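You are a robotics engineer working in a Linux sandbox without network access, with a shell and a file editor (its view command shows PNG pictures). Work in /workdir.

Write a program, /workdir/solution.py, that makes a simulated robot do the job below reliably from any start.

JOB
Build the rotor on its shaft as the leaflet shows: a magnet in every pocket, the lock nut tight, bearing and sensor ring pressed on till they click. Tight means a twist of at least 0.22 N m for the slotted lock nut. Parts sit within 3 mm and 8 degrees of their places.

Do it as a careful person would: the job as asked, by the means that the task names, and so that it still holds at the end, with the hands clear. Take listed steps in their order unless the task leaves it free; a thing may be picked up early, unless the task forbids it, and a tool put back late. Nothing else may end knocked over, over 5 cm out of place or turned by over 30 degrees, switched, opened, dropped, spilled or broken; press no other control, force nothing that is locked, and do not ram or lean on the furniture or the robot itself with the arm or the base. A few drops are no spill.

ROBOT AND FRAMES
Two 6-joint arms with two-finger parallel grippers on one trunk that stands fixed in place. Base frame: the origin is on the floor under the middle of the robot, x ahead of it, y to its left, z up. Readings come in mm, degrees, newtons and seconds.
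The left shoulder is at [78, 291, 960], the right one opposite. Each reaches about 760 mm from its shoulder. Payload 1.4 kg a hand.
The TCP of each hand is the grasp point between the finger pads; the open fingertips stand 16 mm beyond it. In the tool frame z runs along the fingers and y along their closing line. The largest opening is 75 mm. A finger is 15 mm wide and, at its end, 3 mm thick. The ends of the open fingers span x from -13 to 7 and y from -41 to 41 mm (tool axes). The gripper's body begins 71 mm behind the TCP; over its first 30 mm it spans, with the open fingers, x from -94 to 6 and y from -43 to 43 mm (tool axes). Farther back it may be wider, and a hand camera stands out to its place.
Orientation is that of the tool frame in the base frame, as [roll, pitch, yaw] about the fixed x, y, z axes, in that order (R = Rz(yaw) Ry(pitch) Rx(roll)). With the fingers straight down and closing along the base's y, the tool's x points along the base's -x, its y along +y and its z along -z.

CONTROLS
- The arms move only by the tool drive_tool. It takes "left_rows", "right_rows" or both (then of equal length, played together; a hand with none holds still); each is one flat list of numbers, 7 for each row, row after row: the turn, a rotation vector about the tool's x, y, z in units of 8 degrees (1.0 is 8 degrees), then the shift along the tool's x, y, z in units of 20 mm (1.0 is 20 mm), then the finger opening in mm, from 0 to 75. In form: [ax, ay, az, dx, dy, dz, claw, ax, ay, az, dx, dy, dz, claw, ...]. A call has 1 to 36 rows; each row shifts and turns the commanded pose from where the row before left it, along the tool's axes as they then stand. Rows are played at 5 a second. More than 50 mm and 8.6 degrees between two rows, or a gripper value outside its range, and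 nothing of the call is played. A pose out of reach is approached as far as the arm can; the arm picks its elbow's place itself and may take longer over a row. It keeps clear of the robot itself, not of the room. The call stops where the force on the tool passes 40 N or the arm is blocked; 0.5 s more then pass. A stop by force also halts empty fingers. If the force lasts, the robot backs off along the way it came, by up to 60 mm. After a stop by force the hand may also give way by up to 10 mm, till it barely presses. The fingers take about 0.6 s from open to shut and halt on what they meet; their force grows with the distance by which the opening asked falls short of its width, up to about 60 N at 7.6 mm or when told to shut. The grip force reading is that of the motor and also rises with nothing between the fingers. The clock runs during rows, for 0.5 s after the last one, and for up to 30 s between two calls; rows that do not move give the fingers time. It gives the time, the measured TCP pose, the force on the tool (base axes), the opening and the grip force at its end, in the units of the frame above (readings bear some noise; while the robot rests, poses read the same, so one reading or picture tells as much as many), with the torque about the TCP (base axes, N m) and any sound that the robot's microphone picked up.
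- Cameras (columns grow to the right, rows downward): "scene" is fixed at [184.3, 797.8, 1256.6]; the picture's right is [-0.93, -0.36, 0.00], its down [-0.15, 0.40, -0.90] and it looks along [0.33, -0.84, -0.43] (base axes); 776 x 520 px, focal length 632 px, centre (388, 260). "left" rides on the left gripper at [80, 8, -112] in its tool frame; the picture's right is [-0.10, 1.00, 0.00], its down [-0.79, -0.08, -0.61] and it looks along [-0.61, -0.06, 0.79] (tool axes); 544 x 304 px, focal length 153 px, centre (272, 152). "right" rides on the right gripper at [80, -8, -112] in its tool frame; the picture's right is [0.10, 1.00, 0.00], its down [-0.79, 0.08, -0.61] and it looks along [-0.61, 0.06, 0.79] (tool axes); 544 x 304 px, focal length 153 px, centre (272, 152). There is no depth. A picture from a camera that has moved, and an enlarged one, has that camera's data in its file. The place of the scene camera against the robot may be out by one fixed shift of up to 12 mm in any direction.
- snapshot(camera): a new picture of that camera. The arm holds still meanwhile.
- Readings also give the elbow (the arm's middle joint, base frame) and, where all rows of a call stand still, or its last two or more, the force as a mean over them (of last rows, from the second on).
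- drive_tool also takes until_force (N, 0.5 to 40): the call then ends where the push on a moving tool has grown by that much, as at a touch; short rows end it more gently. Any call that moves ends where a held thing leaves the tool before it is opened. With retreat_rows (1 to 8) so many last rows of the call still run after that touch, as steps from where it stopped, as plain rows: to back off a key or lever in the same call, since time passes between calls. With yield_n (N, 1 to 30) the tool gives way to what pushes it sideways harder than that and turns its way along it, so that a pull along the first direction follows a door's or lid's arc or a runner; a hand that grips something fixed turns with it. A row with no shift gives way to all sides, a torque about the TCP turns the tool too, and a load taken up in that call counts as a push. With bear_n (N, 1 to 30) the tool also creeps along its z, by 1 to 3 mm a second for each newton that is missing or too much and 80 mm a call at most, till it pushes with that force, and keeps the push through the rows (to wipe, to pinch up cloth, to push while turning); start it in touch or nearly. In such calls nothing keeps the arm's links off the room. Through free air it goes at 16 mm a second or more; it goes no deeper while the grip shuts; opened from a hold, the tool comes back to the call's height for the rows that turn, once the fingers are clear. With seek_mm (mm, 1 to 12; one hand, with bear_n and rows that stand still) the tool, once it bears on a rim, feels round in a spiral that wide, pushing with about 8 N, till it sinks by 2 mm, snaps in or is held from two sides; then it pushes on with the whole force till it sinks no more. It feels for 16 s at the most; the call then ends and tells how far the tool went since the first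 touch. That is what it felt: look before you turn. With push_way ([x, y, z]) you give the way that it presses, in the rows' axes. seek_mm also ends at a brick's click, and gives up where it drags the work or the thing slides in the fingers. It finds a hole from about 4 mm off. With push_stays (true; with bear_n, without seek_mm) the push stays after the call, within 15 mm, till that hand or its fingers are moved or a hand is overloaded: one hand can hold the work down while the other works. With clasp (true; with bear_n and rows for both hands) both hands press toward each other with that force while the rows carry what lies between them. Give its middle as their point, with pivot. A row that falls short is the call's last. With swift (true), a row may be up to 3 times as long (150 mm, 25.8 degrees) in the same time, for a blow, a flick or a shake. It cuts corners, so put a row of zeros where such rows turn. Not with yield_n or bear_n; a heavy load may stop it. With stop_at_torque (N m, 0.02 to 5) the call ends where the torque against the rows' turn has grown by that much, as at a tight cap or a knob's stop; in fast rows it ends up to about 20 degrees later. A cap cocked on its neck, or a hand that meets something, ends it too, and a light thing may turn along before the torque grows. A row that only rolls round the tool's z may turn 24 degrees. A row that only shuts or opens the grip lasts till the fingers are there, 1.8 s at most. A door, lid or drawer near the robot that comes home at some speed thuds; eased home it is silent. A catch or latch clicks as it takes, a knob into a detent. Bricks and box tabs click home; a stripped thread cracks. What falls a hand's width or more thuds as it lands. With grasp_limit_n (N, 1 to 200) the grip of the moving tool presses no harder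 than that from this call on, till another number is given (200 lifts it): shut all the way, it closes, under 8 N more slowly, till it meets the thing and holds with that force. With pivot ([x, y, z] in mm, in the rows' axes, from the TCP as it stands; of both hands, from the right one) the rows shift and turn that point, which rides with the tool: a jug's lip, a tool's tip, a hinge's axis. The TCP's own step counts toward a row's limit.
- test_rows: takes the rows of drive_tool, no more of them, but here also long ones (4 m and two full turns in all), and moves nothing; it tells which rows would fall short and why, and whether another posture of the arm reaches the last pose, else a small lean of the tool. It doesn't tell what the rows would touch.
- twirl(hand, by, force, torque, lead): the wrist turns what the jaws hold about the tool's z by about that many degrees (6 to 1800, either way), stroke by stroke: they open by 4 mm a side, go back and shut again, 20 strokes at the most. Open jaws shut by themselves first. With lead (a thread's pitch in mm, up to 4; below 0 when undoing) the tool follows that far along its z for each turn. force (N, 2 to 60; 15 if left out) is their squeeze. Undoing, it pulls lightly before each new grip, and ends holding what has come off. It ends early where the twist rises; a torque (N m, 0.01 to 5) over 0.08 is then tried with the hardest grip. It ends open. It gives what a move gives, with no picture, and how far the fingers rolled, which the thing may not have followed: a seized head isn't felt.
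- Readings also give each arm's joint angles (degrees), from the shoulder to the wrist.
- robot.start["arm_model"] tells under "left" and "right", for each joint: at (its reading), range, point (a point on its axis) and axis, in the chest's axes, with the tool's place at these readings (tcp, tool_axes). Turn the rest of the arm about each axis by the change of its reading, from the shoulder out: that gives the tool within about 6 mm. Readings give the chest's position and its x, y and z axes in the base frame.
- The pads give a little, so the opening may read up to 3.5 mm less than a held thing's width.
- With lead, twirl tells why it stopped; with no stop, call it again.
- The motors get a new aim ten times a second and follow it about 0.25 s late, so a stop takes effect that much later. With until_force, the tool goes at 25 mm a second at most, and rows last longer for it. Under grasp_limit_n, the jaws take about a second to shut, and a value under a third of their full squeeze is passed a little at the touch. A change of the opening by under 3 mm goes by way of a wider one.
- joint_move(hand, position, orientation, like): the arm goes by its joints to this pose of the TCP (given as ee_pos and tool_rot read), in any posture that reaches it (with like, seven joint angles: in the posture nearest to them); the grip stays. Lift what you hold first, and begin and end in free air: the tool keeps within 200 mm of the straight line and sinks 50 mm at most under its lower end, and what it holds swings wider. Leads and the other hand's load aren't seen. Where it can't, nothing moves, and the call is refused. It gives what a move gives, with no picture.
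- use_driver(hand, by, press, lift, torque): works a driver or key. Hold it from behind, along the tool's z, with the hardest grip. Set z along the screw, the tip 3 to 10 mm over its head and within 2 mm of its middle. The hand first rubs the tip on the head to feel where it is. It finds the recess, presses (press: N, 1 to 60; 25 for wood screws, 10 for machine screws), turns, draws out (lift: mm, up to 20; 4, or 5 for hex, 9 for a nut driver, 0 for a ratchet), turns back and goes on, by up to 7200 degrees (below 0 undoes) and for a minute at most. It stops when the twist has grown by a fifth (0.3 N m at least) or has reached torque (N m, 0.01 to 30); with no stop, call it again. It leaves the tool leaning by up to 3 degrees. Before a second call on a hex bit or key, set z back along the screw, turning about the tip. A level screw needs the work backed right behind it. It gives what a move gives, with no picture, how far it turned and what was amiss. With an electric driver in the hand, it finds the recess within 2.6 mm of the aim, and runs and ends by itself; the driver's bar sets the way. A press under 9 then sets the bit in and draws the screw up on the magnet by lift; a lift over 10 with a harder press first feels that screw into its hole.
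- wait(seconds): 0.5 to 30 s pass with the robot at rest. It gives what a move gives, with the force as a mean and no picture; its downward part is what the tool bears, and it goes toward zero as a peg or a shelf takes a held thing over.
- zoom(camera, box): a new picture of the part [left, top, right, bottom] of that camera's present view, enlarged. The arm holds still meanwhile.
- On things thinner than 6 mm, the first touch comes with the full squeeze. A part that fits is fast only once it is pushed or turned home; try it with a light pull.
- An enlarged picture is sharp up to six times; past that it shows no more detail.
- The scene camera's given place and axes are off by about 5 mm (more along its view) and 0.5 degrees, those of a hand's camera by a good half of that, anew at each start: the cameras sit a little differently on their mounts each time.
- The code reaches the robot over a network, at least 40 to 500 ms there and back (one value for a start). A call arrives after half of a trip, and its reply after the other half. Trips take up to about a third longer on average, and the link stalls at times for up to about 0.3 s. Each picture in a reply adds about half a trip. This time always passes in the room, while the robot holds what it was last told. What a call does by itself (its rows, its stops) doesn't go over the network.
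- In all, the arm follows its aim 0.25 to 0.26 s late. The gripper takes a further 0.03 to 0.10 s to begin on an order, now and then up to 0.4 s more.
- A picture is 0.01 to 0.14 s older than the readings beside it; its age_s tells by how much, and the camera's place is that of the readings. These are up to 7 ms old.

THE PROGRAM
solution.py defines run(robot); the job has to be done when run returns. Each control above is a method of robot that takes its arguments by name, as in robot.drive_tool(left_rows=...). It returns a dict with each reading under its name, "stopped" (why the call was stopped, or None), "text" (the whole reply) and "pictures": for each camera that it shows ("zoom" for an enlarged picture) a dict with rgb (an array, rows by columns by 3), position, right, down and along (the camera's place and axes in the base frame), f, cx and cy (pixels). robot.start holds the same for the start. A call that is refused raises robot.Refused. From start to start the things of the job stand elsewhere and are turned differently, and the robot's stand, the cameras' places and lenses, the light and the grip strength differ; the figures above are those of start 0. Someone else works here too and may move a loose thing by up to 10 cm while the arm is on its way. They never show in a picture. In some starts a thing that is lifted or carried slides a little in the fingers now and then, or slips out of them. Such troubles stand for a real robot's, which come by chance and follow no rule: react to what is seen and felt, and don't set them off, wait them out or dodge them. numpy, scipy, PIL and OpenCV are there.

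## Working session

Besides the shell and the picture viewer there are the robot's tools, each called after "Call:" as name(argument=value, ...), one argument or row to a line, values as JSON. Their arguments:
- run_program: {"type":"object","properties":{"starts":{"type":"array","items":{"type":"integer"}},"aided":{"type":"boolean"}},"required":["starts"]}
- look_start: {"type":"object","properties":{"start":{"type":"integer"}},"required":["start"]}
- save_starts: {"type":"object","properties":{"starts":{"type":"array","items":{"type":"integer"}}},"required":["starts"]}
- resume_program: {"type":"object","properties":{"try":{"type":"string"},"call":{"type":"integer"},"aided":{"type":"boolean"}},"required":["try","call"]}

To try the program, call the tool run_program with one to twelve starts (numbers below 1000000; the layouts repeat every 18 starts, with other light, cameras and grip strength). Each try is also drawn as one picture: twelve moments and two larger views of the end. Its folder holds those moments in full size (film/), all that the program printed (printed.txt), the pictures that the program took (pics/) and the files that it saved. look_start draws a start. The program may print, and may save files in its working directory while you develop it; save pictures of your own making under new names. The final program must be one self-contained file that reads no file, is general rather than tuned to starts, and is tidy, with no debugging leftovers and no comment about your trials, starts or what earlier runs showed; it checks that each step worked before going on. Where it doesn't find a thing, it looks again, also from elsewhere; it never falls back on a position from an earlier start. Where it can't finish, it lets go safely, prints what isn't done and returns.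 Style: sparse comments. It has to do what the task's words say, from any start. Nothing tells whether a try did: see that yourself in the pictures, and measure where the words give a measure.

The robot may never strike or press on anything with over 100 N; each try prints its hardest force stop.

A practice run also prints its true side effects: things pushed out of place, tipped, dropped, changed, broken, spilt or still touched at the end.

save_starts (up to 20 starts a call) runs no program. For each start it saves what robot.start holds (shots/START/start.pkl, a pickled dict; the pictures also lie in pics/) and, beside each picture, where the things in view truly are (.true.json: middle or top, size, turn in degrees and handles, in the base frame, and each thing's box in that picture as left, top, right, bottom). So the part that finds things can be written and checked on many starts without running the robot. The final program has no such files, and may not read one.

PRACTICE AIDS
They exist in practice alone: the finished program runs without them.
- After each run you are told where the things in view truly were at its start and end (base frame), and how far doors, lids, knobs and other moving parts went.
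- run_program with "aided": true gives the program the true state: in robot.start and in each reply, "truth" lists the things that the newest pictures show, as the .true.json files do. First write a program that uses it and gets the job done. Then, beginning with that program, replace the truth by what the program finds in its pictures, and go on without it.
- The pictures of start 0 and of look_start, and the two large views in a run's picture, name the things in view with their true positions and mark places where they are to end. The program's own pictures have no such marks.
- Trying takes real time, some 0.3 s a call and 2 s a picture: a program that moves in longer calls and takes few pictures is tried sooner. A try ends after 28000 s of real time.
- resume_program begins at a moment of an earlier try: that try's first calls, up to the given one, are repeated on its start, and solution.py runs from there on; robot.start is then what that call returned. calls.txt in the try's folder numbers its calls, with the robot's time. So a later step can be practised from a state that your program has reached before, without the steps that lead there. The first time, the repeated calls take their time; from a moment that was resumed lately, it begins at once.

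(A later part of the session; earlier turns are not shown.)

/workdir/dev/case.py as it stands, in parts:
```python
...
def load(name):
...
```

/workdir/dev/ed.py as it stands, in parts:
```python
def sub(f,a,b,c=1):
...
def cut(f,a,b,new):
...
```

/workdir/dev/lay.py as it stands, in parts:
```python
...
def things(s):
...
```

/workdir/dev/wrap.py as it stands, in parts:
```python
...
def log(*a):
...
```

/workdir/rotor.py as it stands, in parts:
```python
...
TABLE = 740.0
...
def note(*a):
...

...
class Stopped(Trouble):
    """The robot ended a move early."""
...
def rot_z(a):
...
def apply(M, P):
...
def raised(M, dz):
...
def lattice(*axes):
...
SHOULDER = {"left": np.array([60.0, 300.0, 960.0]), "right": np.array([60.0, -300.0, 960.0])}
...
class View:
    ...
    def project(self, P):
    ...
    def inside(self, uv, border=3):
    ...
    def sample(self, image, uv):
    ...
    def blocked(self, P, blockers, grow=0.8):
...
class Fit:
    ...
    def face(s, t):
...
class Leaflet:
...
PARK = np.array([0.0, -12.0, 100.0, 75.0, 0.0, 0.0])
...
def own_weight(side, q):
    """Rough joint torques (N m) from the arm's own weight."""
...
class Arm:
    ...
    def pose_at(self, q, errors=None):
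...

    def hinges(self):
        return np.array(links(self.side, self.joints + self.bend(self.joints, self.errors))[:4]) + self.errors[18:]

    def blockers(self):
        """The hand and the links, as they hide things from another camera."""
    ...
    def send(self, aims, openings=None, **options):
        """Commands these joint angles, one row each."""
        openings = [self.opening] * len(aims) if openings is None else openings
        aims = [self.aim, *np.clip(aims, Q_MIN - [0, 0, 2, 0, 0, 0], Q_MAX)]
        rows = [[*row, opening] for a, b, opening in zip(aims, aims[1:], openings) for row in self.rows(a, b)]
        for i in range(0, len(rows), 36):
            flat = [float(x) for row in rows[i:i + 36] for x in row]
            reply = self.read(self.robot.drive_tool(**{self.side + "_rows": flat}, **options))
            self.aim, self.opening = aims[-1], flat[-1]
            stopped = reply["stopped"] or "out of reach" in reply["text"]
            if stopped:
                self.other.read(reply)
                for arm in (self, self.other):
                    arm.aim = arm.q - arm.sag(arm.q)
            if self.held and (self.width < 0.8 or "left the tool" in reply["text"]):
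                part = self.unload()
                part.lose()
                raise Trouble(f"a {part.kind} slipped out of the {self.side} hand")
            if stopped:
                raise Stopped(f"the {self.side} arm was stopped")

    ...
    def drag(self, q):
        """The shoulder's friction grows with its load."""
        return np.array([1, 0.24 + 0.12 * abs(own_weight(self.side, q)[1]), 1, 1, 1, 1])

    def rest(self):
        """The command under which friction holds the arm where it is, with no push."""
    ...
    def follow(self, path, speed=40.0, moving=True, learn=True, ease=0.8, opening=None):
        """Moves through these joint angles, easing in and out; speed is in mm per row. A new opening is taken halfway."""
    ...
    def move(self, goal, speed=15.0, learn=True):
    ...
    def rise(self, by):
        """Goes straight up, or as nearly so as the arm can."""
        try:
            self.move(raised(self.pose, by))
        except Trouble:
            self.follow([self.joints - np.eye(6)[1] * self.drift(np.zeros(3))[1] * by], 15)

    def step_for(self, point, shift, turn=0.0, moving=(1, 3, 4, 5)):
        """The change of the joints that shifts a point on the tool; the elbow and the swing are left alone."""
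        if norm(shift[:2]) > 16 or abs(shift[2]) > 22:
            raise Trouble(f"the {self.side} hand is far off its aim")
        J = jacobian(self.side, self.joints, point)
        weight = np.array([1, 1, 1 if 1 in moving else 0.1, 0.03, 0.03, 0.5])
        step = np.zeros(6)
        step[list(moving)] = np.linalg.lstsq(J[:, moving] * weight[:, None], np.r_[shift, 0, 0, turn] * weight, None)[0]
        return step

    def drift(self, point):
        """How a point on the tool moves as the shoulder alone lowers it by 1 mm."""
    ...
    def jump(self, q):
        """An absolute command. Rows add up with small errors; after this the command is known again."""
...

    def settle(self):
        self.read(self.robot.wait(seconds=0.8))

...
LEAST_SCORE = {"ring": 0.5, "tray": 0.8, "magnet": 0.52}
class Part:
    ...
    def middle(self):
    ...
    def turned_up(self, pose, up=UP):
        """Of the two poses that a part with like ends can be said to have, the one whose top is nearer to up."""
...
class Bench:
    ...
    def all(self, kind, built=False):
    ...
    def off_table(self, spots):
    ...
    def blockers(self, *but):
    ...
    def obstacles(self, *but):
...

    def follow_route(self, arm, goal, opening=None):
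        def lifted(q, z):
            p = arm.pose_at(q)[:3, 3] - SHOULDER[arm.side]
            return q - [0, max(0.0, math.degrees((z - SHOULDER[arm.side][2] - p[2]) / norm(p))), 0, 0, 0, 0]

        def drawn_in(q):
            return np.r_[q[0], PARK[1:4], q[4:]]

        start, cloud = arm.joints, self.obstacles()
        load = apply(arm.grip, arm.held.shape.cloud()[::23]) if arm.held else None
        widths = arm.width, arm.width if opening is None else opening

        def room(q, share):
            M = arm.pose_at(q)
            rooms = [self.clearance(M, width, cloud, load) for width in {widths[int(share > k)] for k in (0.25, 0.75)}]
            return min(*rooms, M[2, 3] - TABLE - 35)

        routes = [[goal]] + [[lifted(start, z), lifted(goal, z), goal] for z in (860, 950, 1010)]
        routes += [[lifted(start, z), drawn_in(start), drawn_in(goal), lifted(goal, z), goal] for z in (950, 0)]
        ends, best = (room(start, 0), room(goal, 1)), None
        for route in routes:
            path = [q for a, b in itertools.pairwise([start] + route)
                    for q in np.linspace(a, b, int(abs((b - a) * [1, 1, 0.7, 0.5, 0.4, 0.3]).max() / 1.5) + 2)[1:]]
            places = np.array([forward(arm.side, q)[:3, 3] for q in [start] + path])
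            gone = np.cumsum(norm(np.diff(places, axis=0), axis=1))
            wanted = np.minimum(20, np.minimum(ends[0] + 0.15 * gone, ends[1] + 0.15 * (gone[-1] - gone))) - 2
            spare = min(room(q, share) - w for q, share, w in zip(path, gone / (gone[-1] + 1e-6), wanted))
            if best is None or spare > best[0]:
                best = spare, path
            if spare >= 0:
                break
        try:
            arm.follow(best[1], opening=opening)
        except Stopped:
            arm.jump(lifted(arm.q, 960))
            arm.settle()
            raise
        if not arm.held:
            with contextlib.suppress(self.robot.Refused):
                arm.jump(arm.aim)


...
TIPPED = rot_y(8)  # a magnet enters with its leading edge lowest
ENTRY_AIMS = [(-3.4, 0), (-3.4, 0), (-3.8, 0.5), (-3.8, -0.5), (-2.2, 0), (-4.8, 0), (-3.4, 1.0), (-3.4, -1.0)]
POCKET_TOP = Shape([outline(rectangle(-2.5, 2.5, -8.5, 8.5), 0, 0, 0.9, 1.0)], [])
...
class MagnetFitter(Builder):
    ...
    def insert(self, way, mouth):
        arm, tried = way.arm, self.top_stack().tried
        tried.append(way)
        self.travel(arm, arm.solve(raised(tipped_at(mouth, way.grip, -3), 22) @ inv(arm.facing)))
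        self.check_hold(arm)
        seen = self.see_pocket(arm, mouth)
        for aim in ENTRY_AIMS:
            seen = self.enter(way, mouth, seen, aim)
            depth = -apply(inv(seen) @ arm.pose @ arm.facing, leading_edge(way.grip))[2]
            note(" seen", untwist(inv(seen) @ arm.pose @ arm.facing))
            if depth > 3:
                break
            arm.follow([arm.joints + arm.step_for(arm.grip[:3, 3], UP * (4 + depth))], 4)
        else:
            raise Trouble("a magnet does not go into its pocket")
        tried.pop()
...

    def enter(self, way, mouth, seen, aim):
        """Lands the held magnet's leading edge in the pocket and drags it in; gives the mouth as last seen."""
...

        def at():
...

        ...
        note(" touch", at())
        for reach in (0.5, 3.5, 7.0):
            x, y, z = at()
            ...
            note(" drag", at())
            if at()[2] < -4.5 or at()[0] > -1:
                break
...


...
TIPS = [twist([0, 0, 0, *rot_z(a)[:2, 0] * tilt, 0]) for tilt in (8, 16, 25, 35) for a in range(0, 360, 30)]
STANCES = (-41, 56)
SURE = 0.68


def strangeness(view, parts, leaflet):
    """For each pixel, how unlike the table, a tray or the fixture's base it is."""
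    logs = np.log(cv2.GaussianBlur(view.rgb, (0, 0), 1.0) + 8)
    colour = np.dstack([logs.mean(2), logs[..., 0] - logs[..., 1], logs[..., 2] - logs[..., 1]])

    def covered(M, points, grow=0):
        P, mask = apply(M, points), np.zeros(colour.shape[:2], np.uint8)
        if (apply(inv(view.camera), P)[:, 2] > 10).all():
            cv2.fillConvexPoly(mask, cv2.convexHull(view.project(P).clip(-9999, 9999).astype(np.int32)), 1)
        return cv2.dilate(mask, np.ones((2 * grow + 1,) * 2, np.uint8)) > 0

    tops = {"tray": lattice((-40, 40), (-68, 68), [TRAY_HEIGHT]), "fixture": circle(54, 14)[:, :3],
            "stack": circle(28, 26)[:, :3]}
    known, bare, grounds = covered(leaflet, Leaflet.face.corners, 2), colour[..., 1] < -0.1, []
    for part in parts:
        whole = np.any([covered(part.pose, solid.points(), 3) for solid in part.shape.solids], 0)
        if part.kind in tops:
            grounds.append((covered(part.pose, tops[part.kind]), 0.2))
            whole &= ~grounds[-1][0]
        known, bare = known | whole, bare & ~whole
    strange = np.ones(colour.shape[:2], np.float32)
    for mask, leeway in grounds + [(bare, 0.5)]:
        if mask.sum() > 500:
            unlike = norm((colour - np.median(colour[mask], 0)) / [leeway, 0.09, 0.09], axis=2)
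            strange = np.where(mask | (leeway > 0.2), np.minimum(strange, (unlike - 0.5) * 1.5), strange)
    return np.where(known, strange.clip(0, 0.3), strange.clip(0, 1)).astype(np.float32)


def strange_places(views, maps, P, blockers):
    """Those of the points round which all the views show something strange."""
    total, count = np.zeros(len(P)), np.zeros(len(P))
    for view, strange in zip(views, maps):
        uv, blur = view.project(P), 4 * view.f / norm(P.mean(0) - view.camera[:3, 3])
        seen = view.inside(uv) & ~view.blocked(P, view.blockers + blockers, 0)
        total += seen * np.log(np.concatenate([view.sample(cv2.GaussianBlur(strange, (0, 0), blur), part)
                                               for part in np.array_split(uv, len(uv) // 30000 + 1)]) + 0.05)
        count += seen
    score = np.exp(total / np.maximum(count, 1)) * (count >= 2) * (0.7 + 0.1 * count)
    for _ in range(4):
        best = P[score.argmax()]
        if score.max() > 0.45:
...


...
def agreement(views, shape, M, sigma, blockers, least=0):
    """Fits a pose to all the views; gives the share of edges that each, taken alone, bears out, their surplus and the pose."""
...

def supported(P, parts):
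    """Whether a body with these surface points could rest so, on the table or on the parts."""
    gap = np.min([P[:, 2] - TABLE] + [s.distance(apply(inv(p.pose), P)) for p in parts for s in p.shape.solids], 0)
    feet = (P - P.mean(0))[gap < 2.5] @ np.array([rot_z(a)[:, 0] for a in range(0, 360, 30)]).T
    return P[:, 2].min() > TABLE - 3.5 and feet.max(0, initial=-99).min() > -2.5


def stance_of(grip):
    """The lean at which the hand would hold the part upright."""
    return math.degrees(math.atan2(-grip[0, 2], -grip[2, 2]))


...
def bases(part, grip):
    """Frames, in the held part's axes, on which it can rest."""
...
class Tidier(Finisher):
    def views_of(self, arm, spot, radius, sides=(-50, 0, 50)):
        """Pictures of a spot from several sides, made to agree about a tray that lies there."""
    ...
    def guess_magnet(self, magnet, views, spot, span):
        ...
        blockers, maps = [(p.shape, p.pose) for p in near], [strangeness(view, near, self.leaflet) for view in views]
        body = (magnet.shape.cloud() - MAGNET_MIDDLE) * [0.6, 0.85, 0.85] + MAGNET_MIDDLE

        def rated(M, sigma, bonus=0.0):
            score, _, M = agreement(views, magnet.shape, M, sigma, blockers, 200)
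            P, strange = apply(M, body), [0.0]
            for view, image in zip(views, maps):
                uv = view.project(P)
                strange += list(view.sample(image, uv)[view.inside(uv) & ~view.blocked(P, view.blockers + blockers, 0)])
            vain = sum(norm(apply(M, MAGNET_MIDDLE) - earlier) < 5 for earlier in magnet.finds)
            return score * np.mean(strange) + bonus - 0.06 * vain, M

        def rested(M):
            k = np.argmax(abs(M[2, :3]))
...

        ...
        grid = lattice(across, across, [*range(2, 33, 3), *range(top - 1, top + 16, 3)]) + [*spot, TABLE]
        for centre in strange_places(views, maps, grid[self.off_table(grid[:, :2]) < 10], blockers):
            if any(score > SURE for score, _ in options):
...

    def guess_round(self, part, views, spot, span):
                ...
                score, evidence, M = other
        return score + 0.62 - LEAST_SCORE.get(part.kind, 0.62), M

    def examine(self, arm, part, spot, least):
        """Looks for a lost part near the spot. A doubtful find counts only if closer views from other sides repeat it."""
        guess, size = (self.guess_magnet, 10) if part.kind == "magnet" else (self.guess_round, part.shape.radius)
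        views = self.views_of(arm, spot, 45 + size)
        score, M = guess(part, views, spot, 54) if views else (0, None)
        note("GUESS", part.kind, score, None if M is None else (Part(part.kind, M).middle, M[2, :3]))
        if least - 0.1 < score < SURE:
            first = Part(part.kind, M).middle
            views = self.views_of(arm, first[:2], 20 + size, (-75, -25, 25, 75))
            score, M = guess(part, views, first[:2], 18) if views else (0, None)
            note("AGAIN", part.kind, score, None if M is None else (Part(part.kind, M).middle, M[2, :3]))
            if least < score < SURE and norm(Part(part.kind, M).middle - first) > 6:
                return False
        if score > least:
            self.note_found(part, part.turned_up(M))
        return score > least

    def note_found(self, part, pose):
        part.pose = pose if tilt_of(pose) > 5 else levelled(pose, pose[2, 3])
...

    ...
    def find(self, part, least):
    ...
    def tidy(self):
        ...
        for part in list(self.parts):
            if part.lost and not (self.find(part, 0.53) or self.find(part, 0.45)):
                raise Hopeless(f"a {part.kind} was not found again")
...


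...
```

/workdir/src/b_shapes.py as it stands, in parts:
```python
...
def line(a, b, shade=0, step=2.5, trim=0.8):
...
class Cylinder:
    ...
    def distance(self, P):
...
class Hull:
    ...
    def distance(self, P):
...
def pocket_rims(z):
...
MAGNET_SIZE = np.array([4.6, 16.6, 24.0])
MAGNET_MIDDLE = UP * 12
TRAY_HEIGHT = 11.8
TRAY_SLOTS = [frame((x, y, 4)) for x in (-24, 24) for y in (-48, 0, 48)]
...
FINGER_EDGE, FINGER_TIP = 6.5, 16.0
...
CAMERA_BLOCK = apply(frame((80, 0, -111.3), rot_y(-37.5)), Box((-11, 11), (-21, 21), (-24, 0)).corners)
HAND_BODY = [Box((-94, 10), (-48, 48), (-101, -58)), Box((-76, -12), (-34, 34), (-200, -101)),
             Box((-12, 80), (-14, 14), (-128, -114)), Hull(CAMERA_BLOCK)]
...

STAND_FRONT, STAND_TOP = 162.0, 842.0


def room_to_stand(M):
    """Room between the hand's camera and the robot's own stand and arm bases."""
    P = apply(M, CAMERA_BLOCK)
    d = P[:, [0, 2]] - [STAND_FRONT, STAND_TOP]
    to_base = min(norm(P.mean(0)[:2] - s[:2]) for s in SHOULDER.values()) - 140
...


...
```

View /workdir/v/a.png

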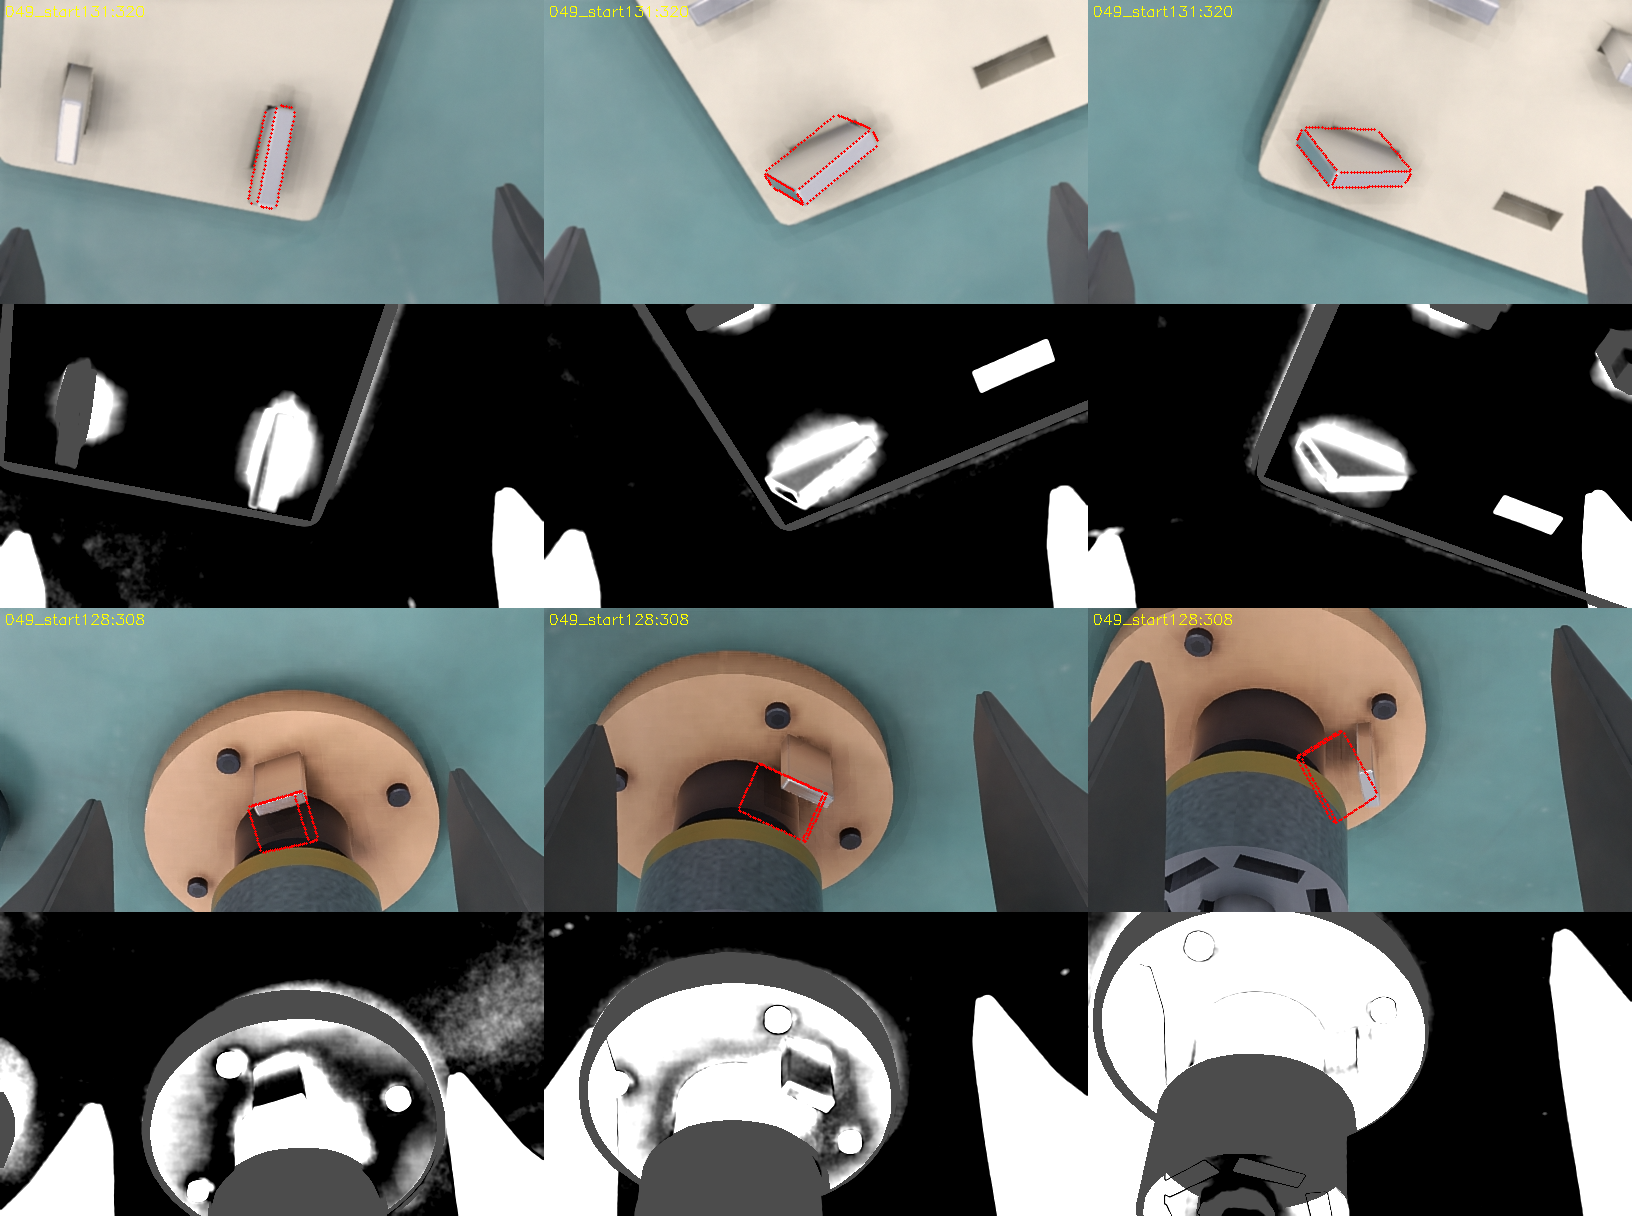

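```bash
cd /workdir; python3 - <<'E'
import sys;sys.path.insert(0,'dev')
from ed import *
K='src/k_fallen.py'
cut(K,'def strangeness','def strange_places','''def strangeness(view, parts, leaflet):
    """For each pixel, how unlike the level face under it (table, tray, base or stack) it is; low on other known things."""
    logs = np.log(cv2.GaussianBlur(view.rgb, (0, 0), 1.0) + 8)
    colour = np.dstack([logs.mean(2), logs[..., 0] - logs[..., 1], logs[..., 2] - logs[..., 1]])
    known, table = 0, 1
    faces = np.full(colour.shape[:2], table, np.uint8)

    def paint(M, points, label, grow=1):
        P = apply(M, points)
        if (apply(inv(view.camera), P)[:, 2] > 10).all():
            hull = cv2.convexHull(view.project(P).clip(-9999, 9999).astype(np.int32))
            cv2.fillConvexPoly(faces, hull, label)
            cv2.polylines(faces, [hull], True, known, grow)

    paint(leaflet, Leaflet.face.corners, known, 5)
    solids = [(part, solid, solid.points()) for part in parts for solid in part.shape.solids]
    for label, (part, solid, P) in enumerate(sorted(solids, key=lambda s: apply(s[0].pose, s[2])[:, 2].max()), 2):
        paint(part.pose, P, known, 6)
        if np.ptp(P[:, 0]) > 50:
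            paint(part.pose, P[P[:, 2] > P[:, 2].max() - 0.1], label, 6)
            for hole in HOLES.get(part.kind, []):
                paint(part.pose, hole, known, 3)
    for hand, M in view.blockers[:1]:
        for hull, shift in hand.pieces:
            paint(M, hull.corners + shift, known, 6)
    strange = np.ones(faces.shape, np.float32)
    for label in np.unique(faces[faces != known]):
        mask = (faces == label) & (colour[..., 1] < -0.1 if label == table else True)
        if mask.sum() > 300:
            unlike = norm((colour - np.median(colour[mask], 0)) / [0.5 if label == table else 0.25, 0.09, 0.09], axis=2)
            strange = np.where((faces == label) | (label == table), np.minimum(strange, (unlike - 0.5) * 1.5), strange)
    return np.where(faces == known, strange.clip(0, 0.4), strange.clip(0, 1)).astype(np.float32)


def gleam(views, maps, M, blockers):
    """How strange a magnet at this pose looks; a face that mirrors the ground counts for little."""
    normals = np.repeat(np.vstack([np.eye(3), -np.eye(3)]), 27, 0)
    inner = np.tile(lattice(*[(-0.6, 0, 0.6)] * 3), (6, 1))
    P = apply(M, np.where(normals, normals, inner) * MAGNET_SIZE / 2 + MAGNET_MIDDLE)
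    areas, normals = 1 / (abs(normals) @ MAGNET_SIZE), normals @ M[:3, :3].T
    total = np.array([0.0, 1e-6])
    for view, strange in zip(views, maps):
        rays, uv = P - view.camera[:3, 3], view.project(P)
        facing = -(rays * normals).sum(1)
        weights = areas * facing.clip(0) / norm(rays, axis=1) * np.where(rays[:, 2] + 2 * facing * normals[:, 2] > 0, 1, 0.1)
        weights *= view.inside(uv) & ~view.blocked(P, view.blockers + blockers, 0)
        total += weights @ view.sample(strange, uv), weights.sum()
    return total[0] / total[1]


''')
sub(K,'STANCES = (-41, 56)\n','''HOLES = {"tray": [apply(M, lattice((-3, 3), (-9, 9), [TRAY_HEIGHT - M[2, 3]])) for M in TRAY_SLOTS],
         "stack": [rim[:, :3] for rim in pocket_rims(26)]}
STANCES = (-41, 56)
''')
cut(K,'''        body = (magnet.shape.cloud()''','''        def rested(M)''','''
        def rated(M, sigma, bonus=0.0):
            score, _, M = agreement(views, magnet.shape, M, sigma, blockers, 200)
            vain = sum(norm(apply(M, MAGNET_MIDDLE) - earlier) < 5 for earlier in magnet.finds)
            return score * gleam(views, maps, M, blockers) + bonus - 0.05 * vain, M

''')
sub(K,'grid[self.off_table(grid[:, :2]) < 10]','grid[self.off_table(grid[:, :2]) < -3]')
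sub(K,'''    total, count = np.zeros(len(P)), np.zeros(len(P))
    for view, strange in zip(views, maps):''','''    total, count = np.zeros(len(P)), np.zeros(len(P))
    for view, strange in zip(views, maps):''')
sub(K,'''        for centre in strange_places(views, maps, grid[self.off_table(grid[:, :2]) < -3], blockers):''','''        grid = grid[self.off_table(grid[:, :2]) < -3]
        for centre in strange_places(views, maps, grid, blockers) if len(grid) else ():''')
cut(K,'def supported','def stance_of','''def supported(P, parts):
    """Whether a body with these surface points could rest so, on the table or on the parts."""
    gaps = [(P[:, 2] - TABLE, 3.5)] + [(solid.distance(apply(inv(p.pose), P)), 10 if p.kind in HOLES else 3.5)
                                       for p in parts for solid in p.shape.solids]
    feet = (P - P.mean(0))[np.min([gap for gap, _ in gaps], 0) < 2.5] @ np.array([rot_z(a)[0] for a in range(0, 360, 30)]).T
    return all(gap.min() > -deepest for gap, deepest in gaps) and feet.max(0, initial=-99).min() > -4


''')
cut(K,'    def examine','    def note_found','''    def examine(self, arm, part, spot, least):
        """Looks for a lost part near the spot. A doubtful find counts only if closer views from other sides repeat it."""
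        guess, size = (self.guess_magnet, 10) if part.kind == "magnet" else (self.guess_round, part.shape.radius)
        before = None
        for span, sides in ((54, (-50, 0, 50)), (21, (-75, -25, 25, 75)), (21, (-60, 0, 60))):
            views = self.views_of(arm, spot, 0.8 * span + size, sides)
            score, M = guess(part, views, spot, span) if views else (0, None)
            note("GUESS" if before is None else "AGAIN", part.kind, score, M is not None and (Part(part.kind, M).middle, M[2, :3]))
            if score < least - 0.05:
                return False
            points = apply(M, part.shape.cloud())
            if score > SURE or before is not None and score > least and cKDTree(before).query(points)[0].max() < 4:
                self.note_found(part, part.turned_up(M))
                return True
            before, spot = points, points.mean(0)[:2]
        return False

''')
sub(K,"        return score + 0.62 - LEAST_SCORE.get(part.kind, 0.62), M","        return score + 0.55 - LEAST_SCORE.get(part.kind, 0.62), M")
sub(K,'not (self.find(part, 0.53) or self.find(part, 0.45))','not (self.find(part, 0.44) or self.find(part, 0.34))')

A='src/e_arm.py'
cut(A,'''        try:
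            self.move(raised(self.pose, by))''','    def step_for','''        goal = raised(self.pose, by)
        try:
            path = self.line(goal)
        except Trouble:
            path = [self.joints - np.eye(6)[1] * self.drift(np.zeros(3))[1] * by]
        try:
            self.follow(path, 15)
        except Stopped:
            if (goal - self.pose)[2, 3] > by / 2:
                raise

''')
sub(A,'''            if stopped:
                raise Stopped(''','''            if stopped:
                if self.weight > 1:
                    self.renew(self.rest())
                raise Stopped(''')
sub(A,'''    def settle(self):''','''    def renew(self, aim):
        with contextlib.suppress(self.robot.Refused):
            self.jump(aim)

    def settle(self):''')
sub(A,"0.24 + 0.12 * abs(own_weight(self.side, q)[1])","0.24 + 0.12 * (1 + self.weight / 12) * abs(own_weight(self.side, q)[1])")
F='src/f_job.py'
sub(F,'''            with contextlib.suppress(self.robot.Refused):
                arm.jump(arm.aim)''','''            arm.renew(arm.aim)''')
sub(F,'''    def follow_route(self, arm, goal, opening=None):
        def lifted(q, z):
            p = arm.pose_at(q)[:3, 3] - SHOULDER[arm.side]
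            return q - [0, max(0.0, math.degrees((z - SHOULDER[arm.side][2] - p[2]) / norm(p))), 0, 0, 0, 0]

        def drawn_in(q):
            return np.r_[q[0], PARK[1:4], q[4:]]

        start, cloud = arm.joints, self.obstacles()''','''    def route(self, arm, goal, opening):
        """The lowest path of joint angles that keeps clear of things, or else the one that comes nearest to it."""
        def drawn_in(q):
            return np.r_[q[0], PARK[1:4], q[4:]]

        start, lifted, cloud = arm.joints, arm.lifted, self.obstacles()''')
sub(F,"        routes = [[goal]] + [[lifted(start, z), lifted(goal, z), goal] for z in (860, 950, 1010)]\n",
'''        heights = (830, 900), (830, 930), (860, 860), (860, 950), (905, 905), (950, 950), (1010, 1010)
        routes = [[goal]] + [[lifted(start, a), lifted(goal, b), goal] for a, b in heights if arm.held or a == b]
''')
sub(F,'''                break
        try:
            arm.follow(best[1], opening=opening)
        except Stopped:
            arm.jump(lifted(arm.q, 960))''','''                break
        return best[1]

    def follow_route(self, arm, goal, opening=None):
        try:
            arm.follow(self.route(arm, goal, opening), opening=opening)
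        except Stopped:
            arm.jump(arm.lifted(arm.q, 960))''')
sub(A,'''    def hinges(self):''','''    def lifted(self, q, z):
        """These joint angles with the shoulder raised till the tool is at least so high."""
        p = self.pose_at(q)[:3, 3] - SHOULDER[self.side]
        return q - [0, max(0.0, math.degrees((z - SHOULDER[self.side][2] - p[2]) / norm(p))), 0, 0, 0, 0]

    def hinges(self):''')
B='src/b_shapes.py'
sub(B,'''    """Room between the hand's camera and the robot's own stand and arm bases."""
    P = apply(M, CAMERA_BLOCK)
    d = P[:, [0, 2]] - [STAND_FRONT, STAND_TOP]''','''    """Room between the hand, with its camera, and the robot's own stand and arm bases."""
    P = apply(M, CAMERA_BLOCK)
    d = np.vstack([P, apply(M, HAND_OUTLINE)])[:, [0, 2]] - [STAND_FRONT, STAND_TOP]''')
sub(B,'''

STAND_FRONT, STAND_TOP = 162.0, 842.0''','''HAND_OUTLINE = np.vstack([HAND_BODY[0].corners, lattice([0], (-55, 55), [FINGER_TIP])])
STAND_FRONT, STAND_TOP = 162.0, 842.0''')
M='src/i_magnets.py'
sub(M,'ENTRY_AIMS = [(-3.4, 0), (-3.4, 0), (-3.8, 0.5), (-3.8, -0.5), (-2.2, 0), (-4.8, 0), (-3.4, 1.0), (-3.4, -1.0)]',
'''# where that edge lands, along and across the hand's heading, and how far it is dragged; 0 is the pocket's far wall
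ENTRIES = [(-3.4, 0, -1), (-3.4, 0, 2), (-5.8, 0, -1), (-3.8, 0.5, 1), (-3.8, -0.5, 1), (-1, 0, 5), (-8, 0, -1),
           (-3.4, 1.0, 1), (-3.4, -1.0, 1)]''')
sub(M,'''        for aim in ENTRY_AIMS:
            seen = self.enter(way, mouth, seen, aim)''','''        for *aim, end in ENTRIES:
            seen = self.enter(way, mouth, seen, aim, end)''')
sub(M,'def enter(self, way, mouth, seen, aim):','def enter(self, way, mouth, seen, aim, end):')
sub(M,'for reach in (0.5, 3.5, 7.0):','for reach in (end + 1.5, end + 4.5, end + 8):')
sub(M,'at()[0] > -1:','at()[0] > end:')
E
sh dev/build.sh; grep -n "HAND_OUTLINE" -B3 rotor.py | head -8
cat > dev/cases.py <<'E'
from case import *
import multiprocessing as mp
def one(name):
    b,part,views,spot,span,truth,drop=load(name);t0=time.time()
    s,M=guess(b,part,views,spot,span)
    near=truth and norm(np.array(truth[0][:2])-spot)<span+5
    d=norm(Part(part.kind,M).middle-truth[0]) if truth and M is not None else 99
    return (near,d<4,s),'%-18s %-6s %s %.2f d%4.1f %s %s | %s %.0fs'%(name,part.kind,'P' if near else 'n',s,min(d,99),M is not None and Part(part.kind,M).middle.round(),M is not None and M[2,:3].round(1),truth and truth[:2] if near else '',time.time()-t0)
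if __name__=='__main__':
    cv2.setNumThreads(1)
    names=[f.split('/')[-3]+':'+f.split('/')[-1][:-4] for r in sys.argv[1:] for f in sorted(glob.glob(f'/workdir/runs/{r}*/cases/*.pkl'))]
    if os.environ.get('POS'): names=[n for n in names for c in [load(n)] if c[5] and norm(np.array(c[5][0][:2])-c[3])<c[4]+5]
    res=mp.Pool(2).map(one,names,1)
    for k,l in res:
        if k[0] and not(k[1] and k[2]>.6 and os.environ.get('BAD')) or k[2]>.36 and not k[0]: print(l)
    print(len(res),'cases',sum(bool(k[0]) for k,_ in res),'positive',sum(bool(k[0] and k[1]) for k,_ in res),'right')
E
cd dev; OMP_NUM_THREADS=1 timeout 570 python3 cases.py 049 | cut -c1-130
```

```text
388-             Box((-12, 80), (-14, 14), (-128, -114)), Hull(CAMERA_BLOCK)]
389-MOUNT = {"left": frame((80, 8, -111.3), rot((-28.47, -31.37, 91.78))),
390-         "right": frame((80, -8, -111.3), rot((-30.56, -27.75, 81.12)))}
391:HAND_OUTLINE = np.vstack([HAND_BODY[0].corners, lattice([0], (-55, 55), [FINGER_TIP])])
--
395-def room_to_stand(M):
396-    """Room between the hand, with its camera, and the robot's own stand and arm bases."""
397-    P = apply(M, CAMERA_BLOCK)
049_start121:218   bearing n 0.68 d99.0 [497.  30. 757.] [-0. -0.  1.] |  6s
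049_start121:241   magnet n 0.74 d 0.6 [577. 106. 742.] [-1.  0. -0.] |  6s
049_start121:345   ring   n 0.73 d99.0 [ 622. -223.  743.] [-0. -0.  1.] |  4s
049_start128:152   stack  P 0.88 d 1.6 [394.  73. 754.] [-0. -0.  1.] | ([393.0, 74.0, 753.0], 0) 7s
049_start128:188   magnet P 0.73 d 2.4 [507. -36. 743.] [-1.  0.  0.] | ([509.0, -36.0, 742.0], 90) 5s
049_start128:266   bearing n 0.74 d99.0 [531. 100. 878.] [ 0. -0.  1.] |  7s
049_start128:308   magnet P 0.55 d 2.0 [517. 132. 764.] [-0.  0.  1.] | ([516.0, 133.0, 766.0], 0) 17s
049_start128:320   magnet P 0.77 d 1.2 [517. 133. 765.] [0. 0. 1.] | ([516.0, 133.0, 766.0], 0) 14s
049_start128:331   magnet P 0.56 d 1.7 [517. 134. 766.] [-0. -0.  1.] | ([516.0, 133.0, 766.0], 0) 18s
049_start128:353   magnet P 0.58 d 3.0 [517. 133. 763.] [0. 0. 1.] | ([516.0, 133.0, 766.0], 0) 16s
049_start128:365   magnet P 0.69 d 0.8 [516. 133. 767.] [0. 0. 1.] | ([516.0, 133.0, 766.0], 0) 11s
049_start128:376   magnet P 0.59 d 1.8 [517. 135. 766.] [-0. -0.  1.] | ([516.0, 133.0, 766.0], 0) 20s
049_start128:584   ring   n 0.40 d99.0 [ 275. -232.  754.] [-1.  -0.  -0.2] |  3s
049_start128:613   ring   n 0.78 d99.0 [ 310. -123.  747.] [ 0. -0.  1.] |  3s
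049_start128:636   magnet P 0.90 d 1.1 [505. -93. 742.] [-1. -0. -0.] | ([506.0, -94.0, 742.0], 90) 5s
049_start131:227   magnet P 0.70 d 4.2 [ 398. -168.  749.] [ 0.  1. -0.] | ([396.0, -172.0, 748.0], 90) 5s
049_start131:239   magnet P 0.67 d 4.3 [ 398. -168.  749.] [ 0.  1. -0.] | ([396.0, -172.0, 748.0], 90) 7s
049_start131:308   magnet P 0.49 d 2.0 [439.  77. 759.] [ 0.   0.8 -0.5] | ([439.0, 76.0, 757.0], 57) 9s
049_start131:320   magnet P 0.41 d 1.0 [440.  76. 758.] [-0.   0.8 -0.5] | ([439.0, 76.0, 757.0], 57) 5s
049_start131:347   magnet P 0.53 d 0.7 [439.  77. 757.] [-0.   0.8 -0.5] | ([439.0, 76.0, 757.0], 57) 9s
049_start131:503   magnet P 0.52 d 2.7 [439.  78. 759.] [ 0.   0.9 -0.5] | ([439.0, 76.0, 757.0], 57) 15s
049_start131:515   magnet P 0.40 d 0.9 [439.  76. 758.] [ 0.   0.8 -0.5] | ([439.0, 76.0, 757.0], 57) 7s
049_start131:542   magnet P 0.51 d 0.5 [439.  76. 757.] [ 0.   0.8 -0.5] | ([439.0, 76.0, 757.0], 57) 11s
049_start131:554   magnet P 0.39 d 1.9 [440.  77. 758.] [-0.   0.8 -0.5] | ([439.0, 76.0, 757.0], 57) 8s
94 cases 18 positive 16 right
```

```bash
cd /workdir; ls; wc -l src/*.py; ls runs 2>/dev/null | tail -5
```

```text
__pycache__
dev
pics
rotor.py
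runs
shots
solution.py
src
start0
v
   172 src/a_geom.py
   259 src/b_shapes.py
   163 src/c_vision.py
   108 src/d_survey.py
   265 src/e_arm.py
   368 src/f_job.py
   371 src/g_pick.py
   112 src/h_build.py
   145 src/i_magnets.py
   131 src/j_nut.py
   383 src/k_fallen.py
    58 src/l_run.py
  2535 total
048_start116
049_start120
049_start121
049_start128
049_start131
```

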